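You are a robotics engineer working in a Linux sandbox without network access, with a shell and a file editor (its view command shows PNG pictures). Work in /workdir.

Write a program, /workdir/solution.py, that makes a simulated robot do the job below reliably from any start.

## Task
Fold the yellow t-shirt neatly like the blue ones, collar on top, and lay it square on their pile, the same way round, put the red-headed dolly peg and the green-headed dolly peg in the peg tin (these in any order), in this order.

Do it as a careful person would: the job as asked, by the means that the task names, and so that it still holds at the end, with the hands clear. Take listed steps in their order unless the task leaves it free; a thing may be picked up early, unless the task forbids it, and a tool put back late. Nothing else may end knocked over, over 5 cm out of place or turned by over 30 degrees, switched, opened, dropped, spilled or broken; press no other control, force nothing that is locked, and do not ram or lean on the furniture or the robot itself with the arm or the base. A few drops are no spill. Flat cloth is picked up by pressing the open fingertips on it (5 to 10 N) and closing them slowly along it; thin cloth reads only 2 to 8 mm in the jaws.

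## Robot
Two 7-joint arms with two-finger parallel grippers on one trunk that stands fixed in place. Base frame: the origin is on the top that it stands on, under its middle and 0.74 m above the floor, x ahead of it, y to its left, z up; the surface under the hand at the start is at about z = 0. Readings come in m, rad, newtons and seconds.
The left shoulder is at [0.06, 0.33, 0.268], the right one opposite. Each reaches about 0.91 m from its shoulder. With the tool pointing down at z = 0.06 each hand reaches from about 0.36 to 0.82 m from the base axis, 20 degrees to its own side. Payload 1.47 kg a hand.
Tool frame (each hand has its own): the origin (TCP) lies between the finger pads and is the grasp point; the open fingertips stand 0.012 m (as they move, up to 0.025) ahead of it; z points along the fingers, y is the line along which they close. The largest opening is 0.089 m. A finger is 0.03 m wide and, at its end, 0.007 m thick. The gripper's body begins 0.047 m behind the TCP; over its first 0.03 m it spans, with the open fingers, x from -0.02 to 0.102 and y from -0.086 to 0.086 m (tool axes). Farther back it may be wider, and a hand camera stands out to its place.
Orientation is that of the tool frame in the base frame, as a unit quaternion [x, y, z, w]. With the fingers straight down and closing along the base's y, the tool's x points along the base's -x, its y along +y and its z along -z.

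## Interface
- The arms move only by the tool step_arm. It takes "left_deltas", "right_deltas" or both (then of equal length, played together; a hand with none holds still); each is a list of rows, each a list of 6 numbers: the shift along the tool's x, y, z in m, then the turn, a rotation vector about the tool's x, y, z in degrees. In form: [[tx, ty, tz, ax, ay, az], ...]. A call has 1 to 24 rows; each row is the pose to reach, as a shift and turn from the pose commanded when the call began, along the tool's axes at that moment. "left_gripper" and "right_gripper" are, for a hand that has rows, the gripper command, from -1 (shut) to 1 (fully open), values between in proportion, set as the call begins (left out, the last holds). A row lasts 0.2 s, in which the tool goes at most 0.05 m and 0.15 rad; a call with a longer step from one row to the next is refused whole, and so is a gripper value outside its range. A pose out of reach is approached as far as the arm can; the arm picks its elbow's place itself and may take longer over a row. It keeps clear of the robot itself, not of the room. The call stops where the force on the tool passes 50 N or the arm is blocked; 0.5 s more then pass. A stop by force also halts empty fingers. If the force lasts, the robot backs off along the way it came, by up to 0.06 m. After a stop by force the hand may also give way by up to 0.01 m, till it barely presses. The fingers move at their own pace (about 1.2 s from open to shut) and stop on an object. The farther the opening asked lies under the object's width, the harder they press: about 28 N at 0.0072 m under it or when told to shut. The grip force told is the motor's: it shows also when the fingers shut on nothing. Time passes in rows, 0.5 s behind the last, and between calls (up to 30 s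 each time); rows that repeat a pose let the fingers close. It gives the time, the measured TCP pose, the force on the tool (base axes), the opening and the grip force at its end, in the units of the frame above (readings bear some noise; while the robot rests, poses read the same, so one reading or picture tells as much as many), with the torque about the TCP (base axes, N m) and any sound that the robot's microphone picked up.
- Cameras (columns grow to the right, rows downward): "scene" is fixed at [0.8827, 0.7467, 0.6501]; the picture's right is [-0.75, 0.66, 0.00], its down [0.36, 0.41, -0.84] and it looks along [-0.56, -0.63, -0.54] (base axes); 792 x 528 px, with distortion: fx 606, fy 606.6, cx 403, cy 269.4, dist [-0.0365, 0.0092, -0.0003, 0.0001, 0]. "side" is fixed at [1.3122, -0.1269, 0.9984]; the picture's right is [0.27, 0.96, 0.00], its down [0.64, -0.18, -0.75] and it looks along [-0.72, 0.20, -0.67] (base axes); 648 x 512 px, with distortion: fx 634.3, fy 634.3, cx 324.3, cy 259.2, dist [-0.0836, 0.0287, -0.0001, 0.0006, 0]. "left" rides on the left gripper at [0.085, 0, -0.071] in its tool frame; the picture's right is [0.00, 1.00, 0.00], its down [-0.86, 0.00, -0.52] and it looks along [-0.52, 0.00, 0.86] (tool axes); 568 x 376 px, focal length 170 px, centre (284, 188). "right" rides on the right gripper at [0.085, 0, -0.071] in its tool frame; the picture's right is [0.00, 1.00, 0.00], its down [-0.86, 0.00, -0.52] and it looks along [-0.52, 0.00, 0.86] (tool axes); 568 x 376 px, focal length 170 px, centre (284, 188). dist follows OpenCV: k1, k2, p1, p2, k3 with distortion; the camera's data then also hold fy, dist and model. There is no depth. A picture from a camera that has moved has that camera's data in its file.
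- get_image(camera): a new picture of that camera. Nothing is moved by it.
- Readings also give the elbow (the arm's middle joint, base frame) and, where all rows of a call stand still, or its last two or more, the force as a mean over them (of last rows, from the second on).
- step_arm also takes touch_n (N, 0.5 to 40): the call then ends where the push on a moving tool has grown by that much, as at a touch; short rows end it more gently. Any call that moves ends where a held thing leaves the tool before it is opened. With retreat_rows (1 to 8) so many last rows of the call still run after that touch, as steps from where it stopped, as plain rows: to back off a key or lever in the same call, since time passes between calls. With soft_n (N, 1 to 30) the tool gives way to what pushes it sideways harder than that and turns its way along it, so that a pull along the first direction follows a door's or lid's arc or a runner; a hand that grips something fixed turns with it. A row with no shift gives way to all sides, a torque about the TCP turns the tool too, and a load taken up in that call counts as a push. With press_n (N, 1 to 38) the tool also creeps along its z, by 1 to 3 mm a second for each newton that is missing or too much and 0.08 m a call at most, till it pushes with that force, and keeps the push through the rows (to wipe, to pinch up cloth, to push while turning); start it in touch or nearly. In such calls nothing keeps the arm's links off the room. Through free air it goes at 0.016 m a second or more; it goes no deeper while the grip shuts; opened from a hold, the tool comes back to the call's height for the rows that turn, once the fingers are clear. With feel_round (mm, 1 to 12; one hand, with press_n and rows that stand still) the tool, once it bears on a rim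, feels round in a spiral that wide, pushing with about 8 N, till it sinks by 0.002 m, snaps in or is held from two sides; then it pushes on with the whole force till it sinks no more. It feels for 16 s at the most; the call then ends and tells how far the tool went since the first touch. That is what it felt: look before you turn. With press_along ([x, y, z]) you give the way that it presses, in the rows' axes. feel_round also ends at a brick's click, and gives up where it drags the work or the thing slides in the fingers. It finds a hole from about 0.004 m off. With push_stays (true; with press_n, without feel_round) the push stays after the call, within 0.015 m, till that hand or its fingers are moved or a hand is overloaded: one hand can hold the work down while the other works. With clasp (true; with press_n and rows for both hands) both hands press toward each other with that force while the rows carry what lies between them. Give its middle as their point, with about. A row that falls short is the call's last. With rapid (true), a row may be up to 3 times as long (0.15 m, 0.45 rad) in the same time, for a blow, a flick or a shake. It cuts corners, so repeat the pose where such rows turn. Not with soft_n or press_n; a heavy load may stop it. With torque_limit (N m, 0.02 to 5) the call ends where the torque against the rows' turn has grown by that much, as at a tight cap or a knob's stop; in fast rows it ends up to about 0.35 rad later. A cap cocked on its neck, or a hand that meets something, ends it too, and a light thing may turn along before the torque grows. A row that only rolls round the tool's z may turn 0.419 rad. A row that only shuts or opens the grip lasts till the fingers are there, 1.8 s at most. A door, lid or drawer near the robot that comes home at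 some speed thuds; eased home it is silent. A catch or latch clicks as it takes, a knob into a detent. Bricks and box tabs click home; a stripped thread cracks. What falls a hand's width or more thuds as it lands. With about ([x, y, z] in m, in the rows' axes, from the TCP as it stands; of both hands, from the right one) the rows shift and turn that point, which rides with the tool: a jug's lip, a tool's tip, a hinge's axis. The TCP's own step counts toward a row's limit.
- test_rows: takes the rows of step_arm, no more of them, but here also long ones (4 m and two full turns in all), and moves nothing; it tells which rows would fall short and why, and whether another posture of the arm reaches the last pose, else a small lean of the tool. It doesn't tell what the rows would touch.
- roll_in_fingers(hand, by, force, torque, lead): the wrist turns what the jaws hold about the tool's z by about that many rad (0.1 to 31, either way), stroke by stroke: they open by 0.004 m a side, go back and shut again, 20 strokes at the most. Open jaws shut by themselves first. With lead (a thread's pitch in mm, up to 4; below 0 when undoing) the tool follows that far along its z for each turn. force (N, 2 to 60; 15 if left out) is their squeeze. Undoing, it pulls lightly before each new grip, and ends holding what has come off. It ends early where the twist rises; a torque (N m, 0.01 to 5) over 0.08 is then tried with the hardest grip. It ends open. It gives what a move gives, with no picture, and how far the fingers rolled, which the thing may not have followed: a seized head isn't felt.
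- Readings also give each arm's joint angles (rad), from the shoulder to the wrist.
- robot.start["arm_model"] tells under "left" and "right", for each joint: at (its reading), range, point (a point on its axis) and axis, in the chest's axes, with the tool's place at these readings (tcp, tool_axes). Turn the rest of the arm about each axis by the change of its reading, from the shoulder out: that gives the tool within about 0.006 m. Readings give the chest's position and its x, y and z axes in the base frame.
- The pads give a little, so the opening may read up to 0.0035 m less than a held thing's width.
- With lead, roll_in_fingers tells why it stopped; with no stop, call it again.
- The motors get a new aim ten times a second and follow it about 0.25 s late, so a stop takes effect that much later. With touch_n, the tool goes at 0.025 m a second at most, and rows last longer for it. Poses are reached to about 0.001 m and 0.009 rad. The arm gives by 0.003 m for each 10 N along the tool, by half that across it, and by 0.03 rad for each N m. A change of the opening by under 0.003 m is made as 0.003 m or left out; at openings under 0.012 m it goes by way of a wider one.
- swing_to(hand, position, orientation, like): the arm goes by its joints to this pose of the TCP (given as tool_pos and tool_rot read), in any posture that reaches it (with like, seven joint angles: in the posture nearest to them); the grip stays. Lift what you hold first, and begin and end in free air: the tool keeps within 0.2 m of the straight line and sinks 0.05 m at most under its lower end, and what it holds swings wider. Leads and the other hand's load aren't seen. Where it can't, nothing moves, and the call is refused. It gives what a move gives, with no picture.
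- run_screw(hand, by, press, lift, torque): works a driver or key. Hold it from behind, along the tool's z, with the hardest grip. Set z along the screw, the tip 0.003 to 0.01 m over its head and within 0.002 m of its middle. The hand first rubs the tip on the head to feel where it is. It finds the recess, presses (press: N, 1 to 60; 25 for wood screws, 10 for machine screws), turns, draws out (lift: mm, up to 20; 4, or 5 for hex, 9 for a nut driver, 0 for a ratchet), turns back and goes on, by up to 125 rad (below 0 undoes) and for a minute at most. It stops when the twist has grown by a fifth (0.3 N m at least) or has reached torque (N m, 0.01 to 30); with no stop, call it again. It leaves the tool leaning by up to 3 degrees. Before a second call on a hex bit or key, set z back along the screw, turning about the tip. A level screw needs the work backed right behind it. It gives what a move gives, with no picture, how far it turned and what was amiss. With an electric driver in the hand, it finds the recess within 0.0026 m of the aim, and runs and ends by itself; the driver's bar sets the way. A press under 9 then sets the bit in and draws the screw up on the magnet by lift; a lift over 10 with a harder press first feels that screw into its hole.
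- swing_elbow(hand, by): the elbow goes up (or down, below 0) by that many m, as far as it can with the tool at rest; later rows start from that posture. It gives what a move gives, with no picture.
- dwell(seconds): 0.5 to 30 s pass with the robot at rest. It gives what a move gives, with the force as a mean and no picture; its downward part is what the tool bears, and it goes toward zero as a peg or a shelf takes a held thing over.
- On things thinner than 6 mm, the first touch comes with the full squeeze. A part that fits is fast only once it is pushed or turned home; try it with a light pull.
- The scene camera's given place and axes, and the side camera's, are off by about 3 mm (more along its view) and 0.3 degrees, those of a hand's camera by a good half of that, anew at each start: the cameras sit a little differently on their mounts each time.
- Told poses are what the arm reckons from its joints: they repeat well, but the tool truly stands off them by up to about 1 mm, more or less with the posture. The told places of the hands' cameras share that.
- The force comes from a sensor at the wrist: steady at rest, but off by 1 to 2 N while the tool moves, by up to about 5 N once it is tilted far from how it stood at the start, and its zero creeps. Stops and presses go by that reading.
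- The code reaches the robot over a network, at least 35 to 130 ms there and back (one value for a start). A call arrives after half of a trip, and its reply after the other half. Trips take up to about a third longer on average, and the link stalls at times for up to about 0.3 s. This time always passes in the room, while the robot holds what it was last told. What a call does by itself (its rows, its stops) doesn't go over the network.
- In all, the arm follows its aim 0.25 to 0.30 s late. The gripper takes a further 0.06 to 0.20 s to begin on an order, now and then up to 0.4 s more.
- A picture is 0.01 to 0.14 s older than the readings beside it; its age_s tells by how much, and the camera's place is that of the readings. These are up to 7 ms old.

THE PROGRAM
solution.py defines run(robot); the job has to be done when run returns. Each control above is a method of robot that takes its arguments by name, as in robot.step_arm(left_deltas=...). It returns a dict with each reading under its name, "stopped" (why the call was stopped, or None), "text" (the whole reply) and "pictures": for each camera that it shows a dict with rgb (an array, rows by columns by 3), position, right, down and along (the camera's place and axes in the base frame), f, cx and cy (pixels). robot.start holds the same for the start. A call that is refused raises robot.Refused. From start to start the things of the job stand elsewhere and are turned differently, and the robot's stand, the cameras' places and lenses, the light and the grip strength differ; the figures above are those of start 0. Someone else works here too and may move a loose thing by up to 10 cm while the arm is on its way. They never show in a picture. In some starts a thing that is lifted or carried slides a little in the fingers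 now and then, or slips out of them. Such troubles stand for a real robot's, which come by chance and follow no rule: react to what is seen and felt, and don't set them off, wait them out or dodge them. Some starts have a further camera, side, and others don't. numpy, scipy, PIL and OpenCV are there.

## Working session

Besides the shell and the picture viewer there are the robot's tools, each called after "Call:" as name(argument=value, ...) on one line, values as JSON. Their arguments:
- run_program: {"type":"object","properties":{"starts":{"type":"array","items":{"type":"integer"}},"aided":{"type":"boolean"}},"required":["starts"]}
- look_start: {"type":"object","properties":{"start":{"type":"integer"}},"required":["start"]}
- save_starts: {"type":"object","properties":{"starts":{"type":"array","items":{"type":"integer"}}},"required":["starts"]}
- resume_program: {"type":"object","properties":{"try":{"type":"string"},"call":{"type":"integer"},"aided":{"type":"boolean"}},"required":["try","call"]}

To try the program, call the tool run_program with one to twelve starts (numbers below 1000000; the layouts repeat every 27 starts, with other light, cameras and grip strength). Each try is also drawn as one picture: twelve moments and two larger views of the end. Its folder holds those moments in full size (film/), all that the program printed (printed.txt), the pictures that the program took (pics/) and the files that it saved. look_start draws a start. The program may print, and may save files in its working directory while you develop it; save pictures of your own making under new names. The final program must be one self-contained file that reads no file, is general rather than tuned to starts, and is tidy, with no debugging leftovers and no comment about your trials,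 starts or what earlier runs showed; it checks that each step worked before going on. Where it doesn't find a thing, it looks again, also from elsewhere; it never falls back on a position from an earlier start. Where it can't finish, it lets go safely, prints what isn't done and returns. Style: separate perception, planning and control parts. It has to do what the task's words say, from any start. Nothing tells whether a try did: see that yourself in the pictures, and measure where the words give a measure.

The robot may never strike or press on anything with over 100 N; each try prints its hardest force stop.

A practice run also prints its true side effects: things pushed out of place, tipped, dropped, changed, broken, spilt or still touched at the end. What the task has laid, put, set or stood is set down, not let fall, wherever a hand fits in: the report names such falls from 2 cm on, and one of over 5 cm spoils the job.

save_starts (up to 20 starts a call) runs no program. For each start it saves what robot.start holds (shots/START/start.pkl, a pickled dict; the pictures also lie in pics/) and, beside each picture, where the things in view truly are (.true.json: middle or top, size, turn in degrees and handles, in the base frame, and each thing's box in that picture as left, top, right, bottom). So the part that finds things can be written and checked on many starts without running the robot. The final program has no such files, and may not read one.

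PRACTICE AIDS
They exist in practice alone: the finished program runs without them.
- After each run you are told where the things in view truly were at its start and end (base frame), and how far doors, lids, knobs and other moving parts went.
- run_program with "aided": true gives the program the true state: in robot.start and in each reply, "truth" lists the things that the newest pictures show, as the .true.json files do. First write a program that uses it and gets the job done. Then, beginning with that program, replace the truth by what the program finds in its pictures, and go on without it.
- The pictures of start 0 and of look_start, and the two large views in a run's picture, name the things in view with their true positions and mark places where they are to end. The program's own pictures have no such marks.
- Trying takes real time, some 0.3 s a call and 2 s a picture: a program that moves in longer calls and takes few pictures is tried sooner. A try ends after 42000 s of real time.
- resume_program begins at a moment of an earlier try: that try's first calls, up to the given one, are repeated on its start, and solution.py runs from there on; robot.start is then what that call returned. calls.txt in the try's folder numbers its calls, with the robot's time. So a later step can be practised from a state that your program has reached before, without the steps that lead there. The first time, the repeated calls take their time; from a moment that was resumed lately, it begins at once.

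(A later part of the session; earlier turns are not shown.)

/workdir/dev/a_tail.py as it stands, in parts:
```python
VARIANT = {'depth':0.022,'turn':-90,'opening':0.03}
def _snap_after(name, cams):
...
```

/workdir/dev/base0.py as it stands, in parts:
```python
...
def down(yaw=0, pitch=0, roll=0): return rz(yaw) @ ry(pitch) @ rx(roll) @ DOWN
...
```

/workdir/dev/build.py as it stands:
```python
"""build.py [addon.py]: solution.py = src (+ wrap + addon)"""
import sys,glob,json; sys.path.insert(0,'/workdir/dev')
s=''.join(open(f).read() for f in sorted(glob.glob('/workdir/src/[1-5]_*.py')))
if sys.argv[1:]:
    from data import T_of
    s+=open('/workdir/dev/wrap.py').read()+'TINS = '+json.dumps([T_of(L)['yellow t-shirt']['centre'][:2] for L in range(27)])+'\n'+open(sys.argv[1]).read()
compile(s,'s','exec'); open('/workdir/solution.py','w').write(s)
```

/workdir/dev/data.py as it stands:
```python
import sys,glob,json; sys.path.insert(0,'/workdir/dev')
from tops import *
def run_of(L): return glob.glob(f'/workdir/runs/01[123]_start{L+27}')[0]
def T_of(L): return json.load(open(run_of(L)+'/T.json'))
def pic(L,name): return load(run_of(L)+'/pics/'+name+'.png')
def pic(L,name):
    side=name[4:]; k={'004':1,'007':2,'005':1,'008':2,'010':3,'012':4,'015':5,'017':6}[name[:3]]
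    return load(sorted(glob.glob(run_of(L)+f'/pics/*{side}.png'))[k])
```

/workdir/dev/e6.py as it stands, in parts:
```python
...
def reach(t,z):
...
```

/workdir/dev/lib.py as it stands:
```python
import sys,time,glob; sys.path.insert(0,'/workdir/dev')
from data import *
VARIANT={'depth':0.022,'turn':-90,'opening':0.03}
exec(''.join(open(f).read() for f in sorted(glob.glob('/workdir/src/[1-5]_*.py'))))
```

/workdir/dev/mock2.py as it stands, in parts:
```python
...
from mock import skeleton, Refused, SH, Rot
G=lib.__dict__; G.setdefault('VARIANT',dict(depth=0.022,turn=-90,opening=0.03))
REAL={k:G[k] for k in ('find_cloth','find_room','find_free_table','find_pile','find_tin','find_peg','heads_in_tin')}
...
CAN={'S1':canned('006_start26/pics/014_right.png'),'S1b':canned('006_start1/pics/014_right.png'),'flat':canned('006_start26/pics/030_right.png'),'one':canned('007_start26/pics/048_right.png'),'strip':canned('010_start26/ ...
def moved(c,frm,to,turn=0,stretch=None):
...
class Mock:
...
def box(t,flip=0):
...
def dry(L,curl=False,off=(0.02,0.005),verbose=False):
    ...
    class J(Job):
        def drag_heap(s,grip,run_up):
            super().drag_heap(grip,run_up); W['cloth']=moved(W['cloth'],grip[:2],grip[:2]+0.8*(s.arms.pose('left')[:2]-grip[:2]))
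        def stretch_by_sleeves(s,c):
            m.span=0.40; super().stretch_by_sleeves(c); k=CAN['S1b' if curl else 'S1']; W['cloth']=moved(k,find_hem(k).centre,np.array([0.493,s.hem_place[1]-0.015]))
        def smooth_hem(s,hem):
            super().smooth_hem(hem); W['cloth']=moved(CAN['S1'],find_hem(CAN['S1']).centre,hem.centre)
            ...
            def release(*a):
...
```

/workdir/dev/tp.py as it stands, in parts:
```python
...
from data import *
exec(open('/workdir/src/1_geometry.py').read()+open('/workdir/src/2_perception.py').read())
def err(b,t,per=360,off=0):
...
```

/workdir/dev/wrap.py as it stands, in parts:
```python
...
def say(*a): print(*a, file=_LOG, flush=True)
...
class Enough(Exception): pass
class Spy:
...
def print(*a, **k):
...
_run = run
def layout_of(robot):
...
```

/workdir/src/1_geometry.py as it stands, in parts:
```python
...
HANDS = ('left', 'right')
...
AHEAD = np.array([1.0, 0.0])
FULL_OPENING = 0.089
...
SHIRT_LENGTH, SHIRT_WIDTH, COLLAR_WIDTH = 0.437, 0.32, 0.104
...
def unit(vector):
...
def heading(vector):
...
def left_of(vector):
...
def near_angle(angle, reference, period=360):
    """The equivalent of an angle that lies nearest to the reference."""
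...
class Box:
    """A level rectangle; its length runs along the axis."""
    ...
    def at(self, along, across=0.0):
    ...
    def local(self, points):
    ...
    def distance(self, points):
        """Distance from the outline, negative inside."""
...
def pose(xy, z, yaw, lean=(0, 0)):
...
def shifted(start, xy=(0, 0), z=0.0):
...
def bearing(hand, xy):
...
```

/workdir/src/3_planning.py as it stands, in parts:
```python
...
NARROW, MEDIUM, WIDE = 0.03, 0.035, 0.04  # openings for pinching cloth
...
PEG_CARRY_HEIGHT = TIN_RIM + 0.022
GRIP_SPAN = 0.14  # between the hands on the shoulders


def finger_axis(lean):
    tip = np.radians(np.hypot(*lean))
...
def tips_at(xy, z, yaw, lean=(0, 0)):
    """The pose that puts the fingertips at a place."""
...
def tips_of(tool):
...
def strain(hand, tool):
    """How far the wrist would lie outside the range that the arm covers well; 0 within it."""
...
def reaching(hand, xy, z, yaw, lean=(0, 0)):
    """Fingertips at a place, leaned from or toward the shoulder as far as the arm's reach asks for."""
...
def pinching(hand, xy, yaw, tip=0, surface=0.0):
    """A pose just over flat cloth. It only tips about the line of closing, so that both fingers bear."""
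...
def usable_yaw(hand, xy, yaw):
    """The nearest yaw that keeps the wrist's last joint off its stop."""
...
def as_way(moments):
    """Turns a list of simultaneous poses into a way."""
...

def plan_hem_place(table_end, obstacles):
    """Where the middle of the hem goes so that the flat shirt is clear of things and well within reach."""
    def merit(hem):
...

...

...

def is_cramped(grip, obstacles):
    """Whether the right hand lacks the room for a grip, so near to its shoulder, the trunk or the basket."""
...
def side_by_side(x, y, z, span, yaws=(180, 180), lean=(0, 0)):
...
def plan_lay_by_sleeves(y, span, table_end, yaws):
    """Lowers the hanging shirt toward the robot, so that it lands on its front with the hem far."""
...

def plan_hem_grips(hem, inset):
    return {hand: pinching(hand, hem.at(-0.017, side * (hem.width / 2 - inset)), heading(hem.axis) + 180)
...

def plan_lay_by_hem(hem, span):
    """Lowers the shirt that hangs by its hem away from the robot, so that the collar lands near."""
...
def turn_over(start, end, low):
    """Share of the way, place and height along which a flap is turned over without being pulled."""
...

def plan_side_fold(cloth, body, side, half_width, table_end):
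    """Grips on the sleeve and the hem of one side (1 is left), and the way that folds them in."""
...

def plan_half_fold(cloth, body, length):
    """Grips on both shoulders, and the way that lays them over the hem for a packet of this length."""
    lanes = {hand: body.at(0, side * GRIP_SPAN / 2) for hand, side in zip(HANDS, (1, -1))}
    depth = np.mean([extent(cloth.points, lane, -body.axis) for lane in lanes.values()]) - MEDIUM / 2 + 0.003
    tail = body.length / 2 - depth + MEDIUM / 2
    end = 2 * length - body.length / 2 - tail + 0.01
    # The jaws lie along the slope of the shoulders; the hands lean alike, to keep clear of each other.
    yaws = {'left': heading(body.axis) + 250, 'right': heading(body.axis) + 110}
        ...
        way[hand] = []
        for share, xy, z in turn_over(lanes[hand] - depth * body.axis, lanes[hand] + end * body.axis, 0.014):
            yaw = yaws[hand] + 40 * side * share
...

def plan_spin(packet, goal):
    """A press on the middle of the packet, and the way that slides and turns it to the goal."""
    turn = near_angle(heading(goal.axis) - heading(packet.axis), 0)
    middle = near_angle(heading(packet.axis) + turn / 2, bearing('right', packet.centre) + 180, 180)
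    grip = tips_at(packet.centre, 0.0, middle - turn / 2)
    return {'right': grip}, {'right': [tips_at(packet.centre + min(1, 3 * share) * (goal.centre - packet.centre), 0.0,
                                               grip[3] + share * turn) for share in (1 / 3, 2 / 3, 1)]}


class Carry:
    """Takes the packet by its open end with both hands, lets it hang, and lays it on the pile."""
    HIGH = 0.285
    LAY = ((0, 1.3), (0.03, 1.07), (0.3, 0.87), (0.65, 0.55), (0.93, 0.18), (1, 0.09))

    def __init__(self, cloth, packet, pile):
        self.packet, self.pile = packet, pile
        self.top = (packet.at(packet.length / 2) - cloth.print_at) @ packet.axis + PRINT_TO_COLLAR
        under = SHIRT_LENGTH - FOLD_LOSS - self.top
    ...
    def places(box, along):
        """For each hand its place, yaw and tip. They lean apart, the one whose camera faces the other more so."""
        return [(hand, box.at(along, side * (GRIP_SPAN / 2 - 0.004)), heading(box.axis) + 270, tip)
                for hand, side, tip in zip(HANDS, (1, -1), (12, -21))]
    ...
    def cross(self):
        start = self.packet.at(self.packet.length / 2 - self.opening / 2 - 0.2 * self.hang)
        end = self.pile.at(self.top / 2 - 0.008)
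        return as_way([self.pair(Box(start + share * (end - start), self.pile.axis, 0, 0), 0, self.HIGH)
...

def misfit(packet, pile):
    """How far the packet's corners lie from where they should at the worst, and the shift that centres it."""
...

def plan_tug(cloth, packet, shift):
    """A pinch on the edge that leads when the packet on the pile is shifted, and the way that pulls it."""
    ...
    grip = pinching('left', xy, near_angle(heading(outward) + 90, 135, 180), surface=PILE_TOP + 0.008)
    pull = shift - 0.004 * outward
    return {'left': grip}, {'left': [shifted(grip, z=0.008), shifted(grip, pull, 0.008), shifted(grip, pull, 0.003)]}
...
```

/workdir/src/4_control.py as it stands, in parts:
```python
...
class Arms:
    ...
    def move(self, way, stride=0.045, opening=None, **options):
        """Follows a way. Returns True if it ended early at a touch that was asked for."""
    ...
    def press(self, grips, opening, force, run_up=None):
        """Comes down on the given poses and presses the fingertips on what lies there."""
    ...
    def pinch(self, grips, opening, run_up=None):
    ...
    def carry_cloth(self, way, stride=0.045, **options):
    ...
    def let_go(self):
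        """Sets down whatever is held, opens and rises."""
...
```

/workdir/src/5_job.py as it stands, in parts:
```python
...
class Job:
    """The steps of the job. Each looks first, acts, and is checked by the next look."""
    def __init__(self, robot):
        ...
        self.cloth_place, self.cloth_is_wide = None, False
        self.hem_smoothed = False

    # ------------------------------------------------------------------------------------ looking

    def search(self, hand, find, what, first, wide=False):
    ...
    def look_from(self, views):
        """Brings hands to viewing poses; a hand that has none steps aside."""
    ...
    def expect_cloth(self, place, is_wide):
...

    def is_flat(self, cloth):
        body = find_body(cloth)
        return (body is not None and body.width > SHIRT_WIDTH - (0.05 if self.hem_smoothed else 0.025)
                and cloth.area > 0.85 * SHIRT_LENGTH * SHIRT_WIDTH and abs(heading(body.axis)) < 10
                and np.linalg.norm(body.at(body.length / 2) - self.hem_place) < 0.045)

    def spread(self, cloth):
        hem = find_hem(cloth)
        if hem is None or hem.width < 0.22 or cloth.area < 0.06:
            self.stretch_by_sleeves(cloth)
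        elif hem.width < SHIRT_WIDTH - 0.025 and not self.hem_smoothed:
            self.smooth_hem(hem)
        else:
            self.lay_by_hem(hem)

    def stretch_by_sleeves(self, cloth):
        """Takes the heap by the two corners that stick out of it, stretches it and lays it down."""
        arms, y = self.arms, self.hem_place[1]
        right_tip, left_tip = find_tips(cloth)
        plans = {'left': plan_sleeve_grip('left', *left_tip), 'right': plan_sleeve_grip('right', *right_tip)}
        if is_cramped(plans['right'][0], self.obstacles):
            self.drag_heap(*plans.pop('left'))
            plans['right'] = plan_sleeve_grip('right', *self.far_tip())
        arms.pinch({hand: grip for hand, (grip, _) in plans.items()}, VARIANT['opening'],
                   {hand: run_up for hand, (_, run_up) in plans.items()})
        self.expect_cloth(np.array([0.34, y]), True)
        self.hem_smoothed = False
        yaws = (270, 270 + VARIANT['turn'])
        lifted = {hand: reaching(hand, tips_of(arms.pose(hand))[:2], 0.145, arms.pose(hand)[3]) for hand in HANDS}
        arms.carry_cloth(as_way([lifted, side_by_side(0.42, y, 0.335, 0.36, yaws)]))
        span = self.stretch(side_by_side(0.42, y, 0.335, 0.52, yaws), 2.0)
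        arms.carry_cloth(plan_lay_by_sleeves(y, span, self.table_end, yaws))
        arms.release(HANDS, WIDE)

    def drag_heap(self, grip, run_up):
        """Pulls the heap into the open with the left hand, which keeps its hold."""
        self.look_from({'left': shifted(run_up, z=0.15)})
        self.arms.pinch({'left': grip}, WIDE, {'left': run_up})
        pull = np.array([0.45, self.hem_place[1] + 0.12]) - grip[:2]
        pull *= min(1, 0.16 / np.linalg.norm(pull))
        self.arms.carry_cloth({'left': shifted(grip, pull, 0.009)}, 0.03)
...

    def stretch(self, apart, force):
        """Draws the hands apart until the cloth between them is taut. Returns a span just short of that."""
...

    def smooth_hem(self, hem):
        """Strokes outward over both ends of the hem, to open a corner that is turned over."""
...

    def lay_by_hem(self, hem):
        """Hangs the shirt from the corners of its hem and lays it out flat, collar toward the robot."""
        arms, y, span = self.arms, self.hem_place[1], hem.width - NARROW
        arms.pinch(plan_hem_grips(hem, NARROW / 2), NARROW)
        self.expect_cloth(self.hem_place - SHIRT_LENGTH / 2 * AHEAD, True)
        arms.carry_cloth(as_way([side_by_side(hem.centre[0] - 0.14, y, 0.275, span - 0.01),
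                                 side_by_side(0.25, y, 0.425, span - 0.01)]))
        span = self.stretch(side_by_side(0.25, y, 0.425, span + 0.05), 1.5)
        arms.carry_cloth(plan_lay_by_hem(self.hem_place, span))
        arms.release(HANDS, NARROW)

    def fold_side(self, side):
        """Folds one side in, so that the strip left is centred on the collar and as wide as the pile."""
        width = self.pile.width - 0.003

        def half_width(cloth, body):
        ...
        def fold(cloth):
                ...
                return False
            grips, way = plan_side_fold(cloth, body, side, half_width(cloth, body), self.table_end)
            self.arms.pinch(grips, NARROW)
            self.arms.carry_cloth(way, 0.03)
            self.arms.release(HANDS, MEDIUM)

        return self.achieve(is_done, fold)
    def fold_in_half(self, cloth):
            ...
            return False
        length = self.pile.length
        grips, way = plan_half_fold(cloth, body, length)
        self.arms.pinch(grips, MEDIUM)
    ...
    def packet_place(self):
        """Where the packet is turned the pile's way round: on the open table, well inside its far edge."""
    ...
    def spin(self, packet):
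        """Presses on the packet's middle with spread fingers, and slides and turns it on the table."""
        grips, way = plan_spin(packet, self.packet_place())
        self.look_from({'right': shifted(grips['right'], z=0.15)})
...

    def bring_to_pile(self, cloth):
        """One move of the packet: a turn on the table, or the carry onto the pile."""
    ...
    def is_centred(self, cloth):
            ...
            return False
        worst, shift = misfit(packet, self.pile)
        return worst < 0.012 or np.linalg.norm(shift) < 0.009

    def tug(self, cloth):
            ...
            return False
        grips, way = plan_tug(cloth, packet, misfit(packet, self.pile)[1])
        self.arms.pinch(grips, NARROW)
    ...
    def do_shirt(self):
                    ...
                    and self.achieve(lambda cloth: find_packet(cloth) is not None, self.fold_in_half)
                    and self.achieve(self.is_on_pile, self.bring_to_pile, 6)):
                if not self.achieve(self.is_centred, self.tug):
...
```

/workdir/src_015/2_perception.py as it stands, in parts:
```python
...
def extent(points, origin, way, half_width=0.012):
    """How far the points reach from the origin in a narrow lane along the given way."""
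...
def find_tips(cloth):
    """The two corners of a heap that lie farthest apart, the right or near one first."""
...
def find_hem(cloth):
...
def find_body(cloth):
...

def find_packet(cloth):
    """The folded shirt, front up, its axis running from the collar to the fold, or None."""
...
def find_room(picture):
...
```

```bash
cd /workdir; python3 - <<'E'
def edit(p, pairs):
    s=open(p).read()
    for a,b in pairs:
        if isinstance(a,tuple):
            i=s.index(a[0]); j=s.index(a[1],i); s=s[:i]+b+s[j:]
        else:
            assert s.count(a)==1,(a,s.count(a)); s=s.replace(a,b)
    open(p,'w').write(s)
edit('src/2_perception.py',[
('''def find_packet(cloth):''','''def off_centre(cloth, body, along):
    """How far the middle of the cloth lies to the left of the body's middle line at a place along it."""
    left, right = (extent(cloth.points, body.at(along), side * left_of(body.axis), 0.02) for side in (1, -1))
    return (left - right) / 2


def find_packet(cloth):'''),
])
edit('src/3_planning.py',[
(('def plan_hem_place','def is_cramped'),'''def room(obstacles, origin, way, half_width=0.05):
    """How far it is from the origin to the first obstacle in a lane along the given way."""
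    along, across = Box(origin, way, 0, 0).local(obstacles).T
    return along[(along > 0) & (np.abs(across) < half_width)].min(initial=0.4)


def plan_hem_place(table_end, obstacles):
    """Where the middle of the hem goes so that the flat shirt is clear of things and well within reach."""
    def merit(hem):
        body = Box(hem - SHIRT_LENGTH / 2 * AHEAD, AHEAD, SHIRT_LENGTH, SHIRT_WIDTH)
        sleeves = Box(hem - [0.31, 0.012], AHEAD, 0.17, 0.455)  # with room for the hand on the basket's side
        clearance = min(body.distance(obstacles).min(initial=0.04) - 0.02, sleeves.distance(obstacles).min(initial=0.02))
        grips = [pinching('right', hem - [0.335, 0.185], 180), pinching('left', hem - [HEM_INSET, 0.15], 180)]
        cramp = sum(strain(hand, grip) + 0.0003 * np.hypot(*grip[4:]) for hand, grip in zip(HANDS[::-1], grips))
        return (clearance - cramp - max(0.0, hem[0] + 0.04 - table_end) - 0.05 * abs(hem[1] + 0.04)
                - 0.1 * abs(hem[0] - 0.545))

    return max((np.array([x, y]) for x in (0.52, 0.53, 0.545, 0.56) for y in np.arange(-0.12, 0.041, 0.01)), key=merit)


def plan_stretch_lane(hem, obstacles):
    """The y along which the shirt is first laid down: midway between the things on both sides."""
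    left, right = (room(obstacles, hem - 0.08 * AHEAD, side * left_of(AHEAD), 0.13) for side in (1, -1))
    return max(hem[1] + (left - right) / 2 - 0.02, -0.1)  # it tends to hang a little left of the hands


def plan_sleeve_grip(hand, tip, outward):
    """A pinch on a corner that sticks out of the heap, and the pose from which the hand slides in."""
    depth, turn, run_up = (0.038, 180, 0.05) if hand == 'left' else (0.022, -90, 0.005)
    xy = tip - depth * outward
    grip = pinching(hand, xy, usable_yaw(hand, xy, heading(outward) + turn))
    return grip, shifted(grip, run_up * outward, 0.014)


'''),
("GRIP_SPAN = 0.14  # between the hands on the shoulders\n","GRIP_SPAN = 0.14  # between the hands on the shoulders\nHEM_INSET = 0.038  # from the hem to the grip that folds a side in\nHAND_ROOM = {1: 0.045, -1: 0.09}  # that a pinch needs beside the low things on the left and the basket on the right\n"),
(('def plan_hem_grips','def plan_lay_by_hem'),'''def plan_hem_grips(hem, obstacles):
    """Grips on both ends of the hem, or as near to them as there is room, and their distances from its middle."""
    middle, grips, reaches = hem.at(-0.017), {}, []
    for hand, side in zip(HANDS, (1, -1)):
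        outward = side * left_of(hem.axis)
        reaches.append(min(hem.width / 2 - NARROW / 2, room(obstacles, middle, outward) - HAND_ROOM[side]))
        grips[hand] = pinching(hand, middle + reaches[-1] * outward, heading(hem.axis) + 180)
    return grips, reaches


'''),
(('def plan_side_fold','def plan_half_fold'),'''def plan_side_fold(cloth, body, side, half_width, table_end, obstacles):
    """Grips on the sleeve and the hem of one side (1 is left), and the way that folds them in."""
    outward = side * left_of(body.axis)
    hem_inset = max(HEM_INSET, body.at(body.length / 2, side * SHIRT_WIDTH / 2)[0] - table_end + 0.03)
    places = (0.1 - body.length / 2, body.length / 2 - hem_inset)
    grips, way = {}, {}
    for hand, along in zip(HANDS[::side], places):
        middle = body.at(along)
        grip = min(extent(cloth.points, middle, outward) - NARROW / 2 + 0.004,
                   room(obstacles, middle, outward) - HAND_ROOM[side])
        flap = max(grip - NARROW / 2 - half_width, 0.012)
        start, end = middle + grip * outward, middle + (half_width - flap + 0.016) * outward
        grips[hand] = pinching(hand, start, heading(body.axis) + 180)
        way[hand] = [tips_at(xy, z, grips[hand][3], grips[hand][4:]) for _, xy, z in turn_over(start, end, 0.016)]
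    return grips, way


'''),
('''    lanes = {hand: body.at(0, side * GRIP_SPAN / 2) for hand, side in zip(HANDS, (1, -1))}
''','''    shoulders, hem = (np.clip(off_centre(cloth, body, along), -0.015, 0.015)
                      for along in (0.05 - body.length / 2, body.length / 2 - 0.04))
    lanes = {hand: body.at(0, shoulders + side * GRIP_SPAN / 2) for hand, side in zip(HANDS, (1, -1))}
'''),
('''    end = 2 * length - body.length / 2 - tail + 0.01
''','''    end = (2 * length - body.length / 2 - tail + 0.01) * body.axis + (hem - shoulders) * left_of(body.axis)
'''),
("lanes[hand] + end * body.axis, 0.014)","lanes[hand] + end, 0.014)"),
(('def plan_spin','class Carry'),'''def plan_spin(packet, goal):
    """A press on the middle of the packet, and the way that slides it to the goal and turns it there."""
    turn = near_angle(heading(goal.axis) - heading(packet.axis), 0)
    yaw = near_angle(heading(packet.axis) + turn / 2, bearing('right', packet.centre) + 180, 180) - turn / 2
    way = [tips_at(goal.centre, 0.0, yaw + share * turn) for share in (0.15, 0.6, 1)]
    return tips_at(packet.centre, 0.0, yaw), way


'''),
("    LAY = ((0, 1.3), (0.03, 1.07), (0.3, 0.87), (0.65, 0.55), (0.93, 0.18), (1, 0.09))","    # The hanging packet slants away from the robot, so its fold lands ahead of the hands.\n    LAY = ((0.05, 1.3), (0.1, 0.95), (0.22, 0.73), (0.62, 0.5), (0.93, 0.18), (1, 0.09))"),
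("side * (GRIP_SPAN / 2 - 0.004)), heading(box.axis) + 270","side * GRIP_SPAN / 2), heading(box.axis) + 270"),
("self.packet, self.pile = packet, pile\n","self.packet, self.pile = packet, Box(pile.at(0, -0.004), pile.axis, 0, 0)\n"),
("end = self.pile.at(self.top / 2 - 0.008)","end = self.pile.at(self.top / 2 - 0.016)"),
(('def misfit','def plan_tug'),'''def misfit(cloth, packet, pile):
    """How far the packet overhangs the pile and falls short of its edges at the worst, and the shift that centres it."""
    half = np.array([pile.length, pile.width]) / 2
    low, high = np.percentile(pile.local(cloth.points), [0.3, 99.7], axis=0)
    low[0] = min(low[0], pile.local(packet.at(-packet.length / 2))[0] - 0.005)
    beyond = np.append(high - half, -low - half)
    return beyond.max(), -beyond.min(), pile.centre - pile.at(*(low + high) / 2)


'''),
("pull = shift - 0.004 * outward","pull = shift + 0.003 * outward"),
])
edit('src/5_job.py',[
(("        self.hem_smoothed = False\n","\n    # ------------------------------------------------------------------------------------ looking"),""),
(('    def is_flat','    def stretch(self'),'''    def is_flat(self, cloth):
        body = find_body(cloth)
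        return (body is not None and body.width > SHIRT_WIDTH - 0.05 and abs(heading(body.axis)) < 10
                and cloth.area > 0.85 * SHIRT_LENGTH * SHIRT_WIDTH
                and np.linalg.norm(body.at(body.length / 2) - self.hem_place) < 0.045)

    def spread(self, cloth):
        """One move toward a flat shirt."""
        hem = find_hem(cloth)
        if hem is not None and hem.width > 0.22 and cloth.area > 0.06:
            return self.lay_by_hem(hem)
        right_tip, left_tip = find_tips(cloth)
        plans = {'left': plan_sleeve_grip('left', *left_tip), 'right': plan_sleeve_grip('right', *right_tip)}
        if is_cramped(plans['right'][0], self.obstacles):
            return self.drag_heap(*plans['left'])
        return self.stretch_by_sleeves(plans)

    def drag_heap(self, grip, run_up):
        """Pulls the heap into the open with the left hand."""
        self.look_from({'left': shifted(run_up, z=0.15)})
        self.arms.pinch({'left': grip}, NARROW, {'left': run_up})
        pull = np.array([0.45, self.hem_place[1] + 0.12]) - grip[:2]
        pull *= min(1, 0.16 / np.linalg.norm(pull))
        self.expect_cloth(self.cloth_place + 0.6 * pull, False)
        self.arms.carry_cloth({'left': [shifted(grip, 0.2 * pull, 0.009), shifted(grip, pull, 0.007)]}, 0.03)
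        self.arms.release(['left'], WIDE, 0.02 * unit(pull))

    def stretch_by_sleeves(self, plans):
        """Takes the heap by the two corners that stick out of it, stretches it and lays it down."""
        arms, y, yaws = self.arms, plan_stretch_lane(self.hem_place, self.obstacles), (270, 180)
        arms.pinch({hand: grip for hand, (grip, _) in plans.items()}, NARROW,
                   {hand: run_up for hand, (_, run_up) in plans.items()})
        self.expect_cloth(np.array([0.34, y]), True)
        lifted = {hand: reaching(hand, tips_of(arms.pose(hand))[:2], 0.145, arms.pose(hand)[3]) for hand in HANDS}
        arms.carry_cloth(as_way([lifted, side_by_side(0.42, y, 0.335, 0.36, yaws)]))
        span = self.stretch(side_by_side(0.42, y, 0.335, 0.52, yaws), 2.0)
        arms.carry_cloth(plan_lay_by_sleeves(y, span, self.table_end, yaws))
        arms.release(HANDS, WIDE)

'''),
(('    def smooth_hem','    def fold_side'),'''    def lay_by_hem(self, hem):
        """Hangs the shirt from the corners of its hem and lays it out flat, collar toward the robot."""
        grips, (left, right) = plan_hem_grips(hem, self.obstacles)
        arms, place, span = self.arms, self.hem_place + [0, (left - right) / 2], left + right
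        arms.pinch(grips, NARROW)
        self.expect_cloth(self.hem_place - SHIRT_LENGTH / 2 * AHEAD, True)
        arms.carry_cloth(as_way([side_by_side(hem.centre[0] - 0.14, (hem.centre[1] + place[1]) / 2, 0.275, span - 0.01),
                                 side_by_side(0.25, place[1], 0.425, span - 0.01)]))
        span = self.stretch(side_by_side(0.25, place[1], 0.425, span + 0.05), 1.5)
        arms.carry_cloth(plan_lay_by_hem(place, span))
        arms.release(HANDS, NARROW)

'''),
("width = self.pile.width - 0.003","width = self.pile.width - 0.009"),
("half_width(cloth, body), self.table_end)","half_width(cloth, body), self.table_end, self.obstacles)"),
("            self.arms.release(HANDS, MEDIUM)\n","            self.arms.release(HANDS, MEDIUM, -VARIANT['sweep'] * side * left_of(body.axis))\n"),
("length = self.pile.length\n","length = self.pile.length + 0.002\n"),
(("        grips, way = plan_spin","    def bring_to_pile"),'''        grip, way = plan_spin(packet, self.packet_place())
        self.look_from({'right': shifted(grip, z=0.15)})
        self.arms.press({'right': grip}, FULL_OPENING, 5)
        self.expect_cloth(self.packet_place().centre, False)
        sunk = self.arms.pose('right')[2] - grip[2] - 0.0015
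        self.arms.move({'right': [shifted(tool, z=sunk) for tool in way]}, 0.015, press_n=5)
        self.arms.move({'right': shifted(self.arms.pose('right'), z=0.09)})

'''),
('''        worst, shift = misfit(packet, self.pile)
        return worst < 0.012 or np.linalg.norm(shift) < 0.009''','''        overhang, shortfall, shift = misfit(cloth, packet, self.pile)
        return (overhang < 0.012 and shortfall < 0.021) or np.linalg.norm(shift) < 0.006'''),
("misfit(packet, self.pile)[1])","misfit(cloth, packet, self.pile)[2])"),
("self.bring_to_pile, 6)","self.bring_to_pile, 4)"),
])
edit('dev/mock2.py',[
("dict(depth=0.022,turn=-90,opening=0.03))","{}); G['VARIANT']['sweep']=0.03"),
(("        def drag_heap","        def lay_by_hem"),'''        def drag_heap(s,grip,run_up):
            super().drag_heap(grip,run_up); W['cloth']=moved(W['cloth'],grip[:2],grip[:2]+0.7*(s.arms.pose('left')[:2]-grip[:2])); print('  drag')
        def stretch_by_sleeves(s,c):
            m.span=0.40; super().stretch_by_sleeves(c); k=CAN['S1']; y=plan_stretch_lane(s.hem_place,s.obstacles); print('  hem',s.hem_place.round(3),'lane %.3f'%y); W['cloth']=moved(k,find_hem(k).centre,np.array([0.51,y+0.02]))
'''),
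])
E
sed -n 1,16p src/5_job.py; (timeout 570 python3 dev/mock2.py q $(seq 0 13) > /tmp/m1.txt 2>&1 &  timeout 570 python3 dev/mock2.py q $(seq 14 26) > /tmp/m2.txt 2>&1; wait); cat /tmp/m1.txt /tmp/m2.txt | grep -v "^Done" | cut -c1-220
```

```text
# ============================================================================================ job

class Job:
    """The steps of the job. Each looks first, acts, and is checked by the next look."""

    def __init__(self, robot):
        self.robot = robot
        self.arms = Arms(robot)
        self.table_end = self.obstacles = self.hem_place = self.pile = self.tin = None
        self.cloth = None  # as last seen; None once it has been touched
        self.cloth_place, self.cloth_is_wide = None, False

    # ------------------------------------------------------------------------------------ looking

    def search(self, hand, find, what, first, wide=False):
        """Looks down on the first place, then on others, until find makes something of a picture."""
  hem [ 0.545 -0.04 ] lane -0.025
L 0 t 157.9 calls 80 shots 23
  hem [ 0.545 -0.09 ] lane -0.100
L 1 t 157.3 calls 80 shots 23
  hem [ 0.53 -0.02] lane -0.058
L 2 t 156.7 calls 80 shots 23
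  moved aside red [0.348 0.242]
  drag
  hem [ 0.545 -0.06 ] lane -0.100
L 3 t 185.9 calls 96 shots 25
  hem [ 0.53 -0.08] lane -0.100
L 4 t 158.7 calls 80 shots 23
  hem [ 0.53 -0.04] lane -0.088
L 5 t 157.5 calls 80 shots 23
  hem [ 0.53 -0.04] lane -0.070
L 6 t 158.9 calls 80 shots 23
  drag
  hem [ 0.545 -0.08 ] lane -0.100
L 7 t 168.1 calls 87 shots 24
  hem [ 0.545 -0.08 ] lane -0.100
L 8 t 158.9 calls 80 shots 23
  hem [ 0.53 -0.05] lane -0.084
L 9 t 156.3 calls 80 shots 23
  hem [0.545 0.01 ] lane -0.033
L 10 t 155.7 calls 80 shots 23
  drag
  hem [0.53 0.04] lane 0.001
L 11 t 167.7 calls 87 shots 24
  hem [ 0.545 -0.06 ] lane -0.100
L 12 t 155.5 calls 80 shots 23
  hem [ 0.545 -0.07 ] lane -0.100
L 13 t 155.9 calls 80 shots 23
  hem [ 0.545 -0.07 ] lane -0.100
L 14 t 157.3 calls 80 shots 23
  hem [ 0.545 -0.04 ] lane -0.099
L 15 t 155.5 calls 80 shots 23
  hem [0.53 0.04] lane 0.007
L 16 t 156.5 calls 80 shots 23
  hem [ 0.545 -0.12 ] lane -0.100
L 17 t 157.2 calls 80 shots 23
  drag
  hem [ 0.53 -0.05] lane -0.095
L 18 t 168.1 calls 87 shots 24
  hem [ 0.545 -0.08 ] lane -0.100
L 19 t 158.7 calls 80 shots 23
  hem [ 0.545 -0.04 ] lane -0.086
L 20 t 158.9 calls 80 shots 23
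  hem [ 0.545 -0.1  ] lane -0.100
L 21 t 158.9 calls 80 shots 23
  hem [ 0.545 -0.04 ] lane -0.100
L 22 t 156.9 calls 80 shots 23
  moved aside red [0.348 0.242]
  hem [ 0.545 -0.06 ] lane -0.100
L 23 t 173.7 calls 89 shots 24
  drag
  hem [ 0.52 -0.01] lane -0.054
L 24 t 170.5 calls 87 shots 24
  hem [ 0.545 -0.05 ] lane -0.100
L 25 t 157.9 calls 80 shots 23
  hem [ 0.52 -0.05] lane -0.075
L 26 t 157.3 calls 80 shots 23
```

```bash
cd /workdir; cat > dev/ed.py <<'E'
def edit(p, pairs):
    p='/workdir/'+p; s=open(p).read()
    for a,b in pairs:
        if isinstance(a,tuple):
            i=s.index(a[0]); j=s.index(a[1],i); s=s[:i]+b+s[j:]
        else:
            assert s.count(a)==1,(a,s.count(a)); s=s.replace(a,b)
    open(p,'w').write(s)
E
python3 - <<'E'
import sys; sys.path.insert(0,'/workdir/dev')
from ed import edit
edit('src/3_planning.py',[
("min(initial=0.04) - 0.02,","min(initial=0.032) - 0.012,"),
("0.0003 * np.hypot","0.0005 * np.hypot"),
("{1: 0.045, -1: 0.09}","{1: 0.04, -1: 0.09}"),
(("def plan_stretch_lane","def plan_sleeve_grip"),'''def plan_stretch_lane(hem, obstacles):
    """The y along which the shirt is first laid down. It tends to hang a little left of the hands."""
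    left, right = (room(obstacles, hem - 0.08 * AHEAD, side * left_of(AHEAD), 0.13) for side in (1, -1))
    beside_hand = room(obstacles, np.array([0.29, hem[1]]), -left_of(AHEAD), 0.09)
    return max(hem[1] + (left - right) / 2 - 0.02, hem[1] - beside_hand + 0.245, -0.1)


'''),
])
E
cat > /tmp/q.py <<'E'
import sys; sys.path.insert(0,'/workdir/dev')
from lib import *
for L in range(27):
    te,ob=find_room(pic(L,'004_right')); hp=plan_hem_place(te,ob); y=plan_stretch_lane(hp,ob)
    Y=left_of(AHEAD)
    print(L,hp.round(3),'lane %.3f'%y,'S1 room L %.3f R %.3f'%(room(ob,np.array([0.46,y]),Y,0.08),room(ob,np.array([0.46,y]),-Y,0.08)),'sleeve room L %.3f R %.3f'%(room(ob,hp-[0.337,0],Y),room(ob,hp-[0.337,0],-Y)),'hem room L %.3f'%room(ob,hp-[0.038,0],Y),'tips',pinching('right', hp - [0.335, 0.185], 180)[4:].round(),pinching('left', hp - [HEM_INSET, 0.15], 180)[4:].round())
E
python3 /tmp/q.py
```

```text
0 [0.545 0.02 ] lane -0.025 S1 room L 0.269 R 0.235 sleeve room L 0.400 R 0.400 hem room L 0.224 tips [-1.  0.] [-0.  0.]
1 [ 0.545 -0.08 ] lane -0.100 S1 room L 0.212 R 0.244 sleeve room L 0.400 R 0.400 hem room L 0.192 tips [-13.   0.] [ 1. -0.]
2 [ 0.53 -0.02] lane -0.017 S1 room L 0.209 R 0.267 sleeve room L 0.252 R 0.306 hem room L 0.212 tips [-11.   0.] [-0.  0.]
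3 [ 0.545 -0.05 ] lane -0.100 S1 room L 0.242 R 0.280 sleeve room L 0.400 R 0.400 hem room L 0.192 tips [-11.   0.] [-0.  0.]
4 [ 0.53 -0.07] lane -0.100 S1 room L 0.230 R 0.268 sleeve room L 0.400 R 0.400 hem room L 0.200 tips [-16.   0.] [-0.  0.]
5 [ 0.53 -0.04] lane -0.045 S1 room L 0.205 R 0.259 sleeve room L 0.274 R 0.252 hem room L 0.200 tips [-13.   0.] [-0.  0.]
6 [ 0.53 -0.04] lane -0.047 S1 room L 0.239 R 0.251 sleeve room L 0.246 R 0.270 hem room L 0.232 tips [-13.   0.] [-0.  0.]
7 [ 0.545 -0.07 ] lane -0.100 S1 room L 0.240 R 0.270 sleeve room L 0.400 R 0.400 hem room L 0.198 tips [-13.   0.] [-0.  0.]
8 [ 0.545 -0.07 ] lane -0.100 S1 room L 0.226 R 0.304 sleeve room L 0.400 R 0.400 hem room L 0.196 tips [-13.   0.] [-0.  0.]
9 [ 0.53 -0.05] lane -0.077 S1 room L 0.269 R 0.243 sleeve room L 0.284 R 0.274 hem room L 0.242 tips [-14.   0.] [-0.  0.]
10 [0.545 0.01 ] lane 0.005 S1 room L 0.209 R 0.249 sleeve room L 0.400 R 0.286 hem room L 0.232 tips [-3.  0.] [-0.  0.]
11 [0.53 0.04] lane 0.021 S1 room L 0.259 R 0.263 sleeve room L 0.400 R 0.264 hem room L 0.244 tips [-0.  0.] [-0.  0.]
12 [ 0.545 -0.05 ] lane -0.100 S1 room L 0.242 R 0.270 sleeve room L 0.400 R 0.400 hem room L 0.192 tips [-11.   0.] [-0.  0.]
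13 [ 0.545 -0.06 ] lane -0.100 S1 room L 0.242 R 0.294 sleeve room L 0.400 R 0.400 hem room L 0.202 tips [-12.   0.] [-0.  0.]
14 [ 0.545 -0.07 ] lane -0.100 S1 room L 0.232 R 0.248 sleeve room L 0.400 R 0.400 hem room L 0.200 tips [-13.   0.] [-0.  0.]
15 [ 0.545 -0.01 ] lane -0.099 S1 room L 0.289 R 0.251 sleeve room L 0.400 R 0.400 hem room L 0.202 tips [-6.  0.] [-0.  0.]
16 [0.53 0.04] lane 0.047 S1 room L 0.225 R 0.271 sleeve room L 0.340 R 0.244 hem room L 0.236 tips [-0.  0.] [-0.  0.]
17 [ 0.545 -0.11 ] lane -0.100 S1 room L 0.186 R 0.264 sleeve room L 0.400 R 0.400 hem room L 0.196 tips [-15.   0.] [10. -0.]
18 [ 0.53 -0.05] lane -0.049 S1 room L 0.205 R 0.267 sleeve room L 0.400 R 0.244 hem room L 0.206 tips [-14.   0.] [-0.  0.]
19 [ 0.545 -0.05 ] lane -0.100 S1 room L 0.242 R 0.244 sleeve room L 0.400 R 0.400 hem room L 0.192 tips [-11.   0.] [-0.  0.]
20 [ 0.545 -0.01 ] lane -0.086 S1 room L 0.272 R 0.238 sleeve room L 0.400 R 0.400 hem room L 0.196 tips [-6.  0.] [-0.  0.]
21 [ 0.545 -0.09 ] lane -0.100 S1 room L 0.204 R 0.308 sleeve room L 0.400 R 0.400 hem room L 0.196 tips [-14.   0.] [ 4. -0.]
22 [ 0.56 -0.03] lane -0.081 S1 room L 0.253 R 0.245 sleeve room L 0.400 R 0.400 hem room L 0.200 tips [-6.  0.] [-0.  0.]
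23 [ 0.545 -0.06 ] lane -0.100 S1 room L 0.240 R 0.260 sleeve room L 0.400 R 0.400 hem room L 0.200 tips [-12.   0.] [-0.  0.]
24 [ 0.52 -0.01] lane -0.013 S1 room L 0.217 R 0.269 sleeve room L 0.216 R 0.248 hem room L 0.216 tips [-11.   0.] [-0.  0.]
25 [ 0.56 -0.04] lane -0.085 S1 room L 0.243 R 0.241 sleeve room L 0.400 R 0.400 hem room L 0.204 tips [-7.  0.] [-0.  0.]
26 [ 0.545 -0.04 ] lane -0.053 S1 room L 0.241 R 0.253 sleeve room L 0.400 R 0.400 hem room L 0.228 tips [-10.   0.] [-0.  0.]
```

```bash
cd /workdir; cat > dev/a_full.py <<'E'
VARIANT = {}
_snap_after('carry_cloth', ('side',))
_do_shirt, _spread, _half = Job.do_shirt, Job.spread, Job.fold_side
def do_shirt(self):
    self.robot.cap = self.robot.t + 190
    try: _do_shirt(self)
    except (Enough, Trouble) as e:
        self.robot.cap = 1e9; print('shirt given up', repr(e)); self.arms.let_go()
    self.robot.cap = self.robot.t + 75
def spread(self, cloth):
    if getattr(self, 'folded', False): raise Enough('second pass')
    return _spread(self, cloth)
def fold_side(self, side):
    self.folded = True; return _half(self, side)
Job.do_shirt, Job.spread, Job.fold_side = do_shirt, spread, fold_side
def run(robot):
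    L = layout_of(robot)
    VARIANT.update(sweep=0.0 if L in (2, 3, 13, 16) else 0.03)
    say('layout', L, VARIANT)
    try: _run(Spy(robot))
    except Enough: print('time cap')
E
python3 dev/build.py dev/a_full.py; timeout 500 python3 dev/mock2.py q 0 16 24 17 | cut -c1-220
```

```text
  hem [0.545 0.02 ] lane -0.025
Done: the yellow shirt lies folded on the pile, and both pegs are in the tin.
L 0 t 157.5 calls 80 shots 23
  hem [0.53 0.04] lane 0.047
Done: the yellow shirt lies folded on the pile, and both pegs are in the tin.
L 16 t 156.5 calls 80 shots 23
  drag
  hem [ 0.52 -0.01] lane -0.013
Done: the yellow shirt lies folded on the pile, and both pegs are in the tin.
L 24 t 170.5 calls 87 shots 24
  hem [ 0.545 -0.11 ] lane -0.100
Done: the yellow shirt lies folded on the pile, and both pegs are in the tin.
L 17 t 157.4 calls 80 shots 23
```

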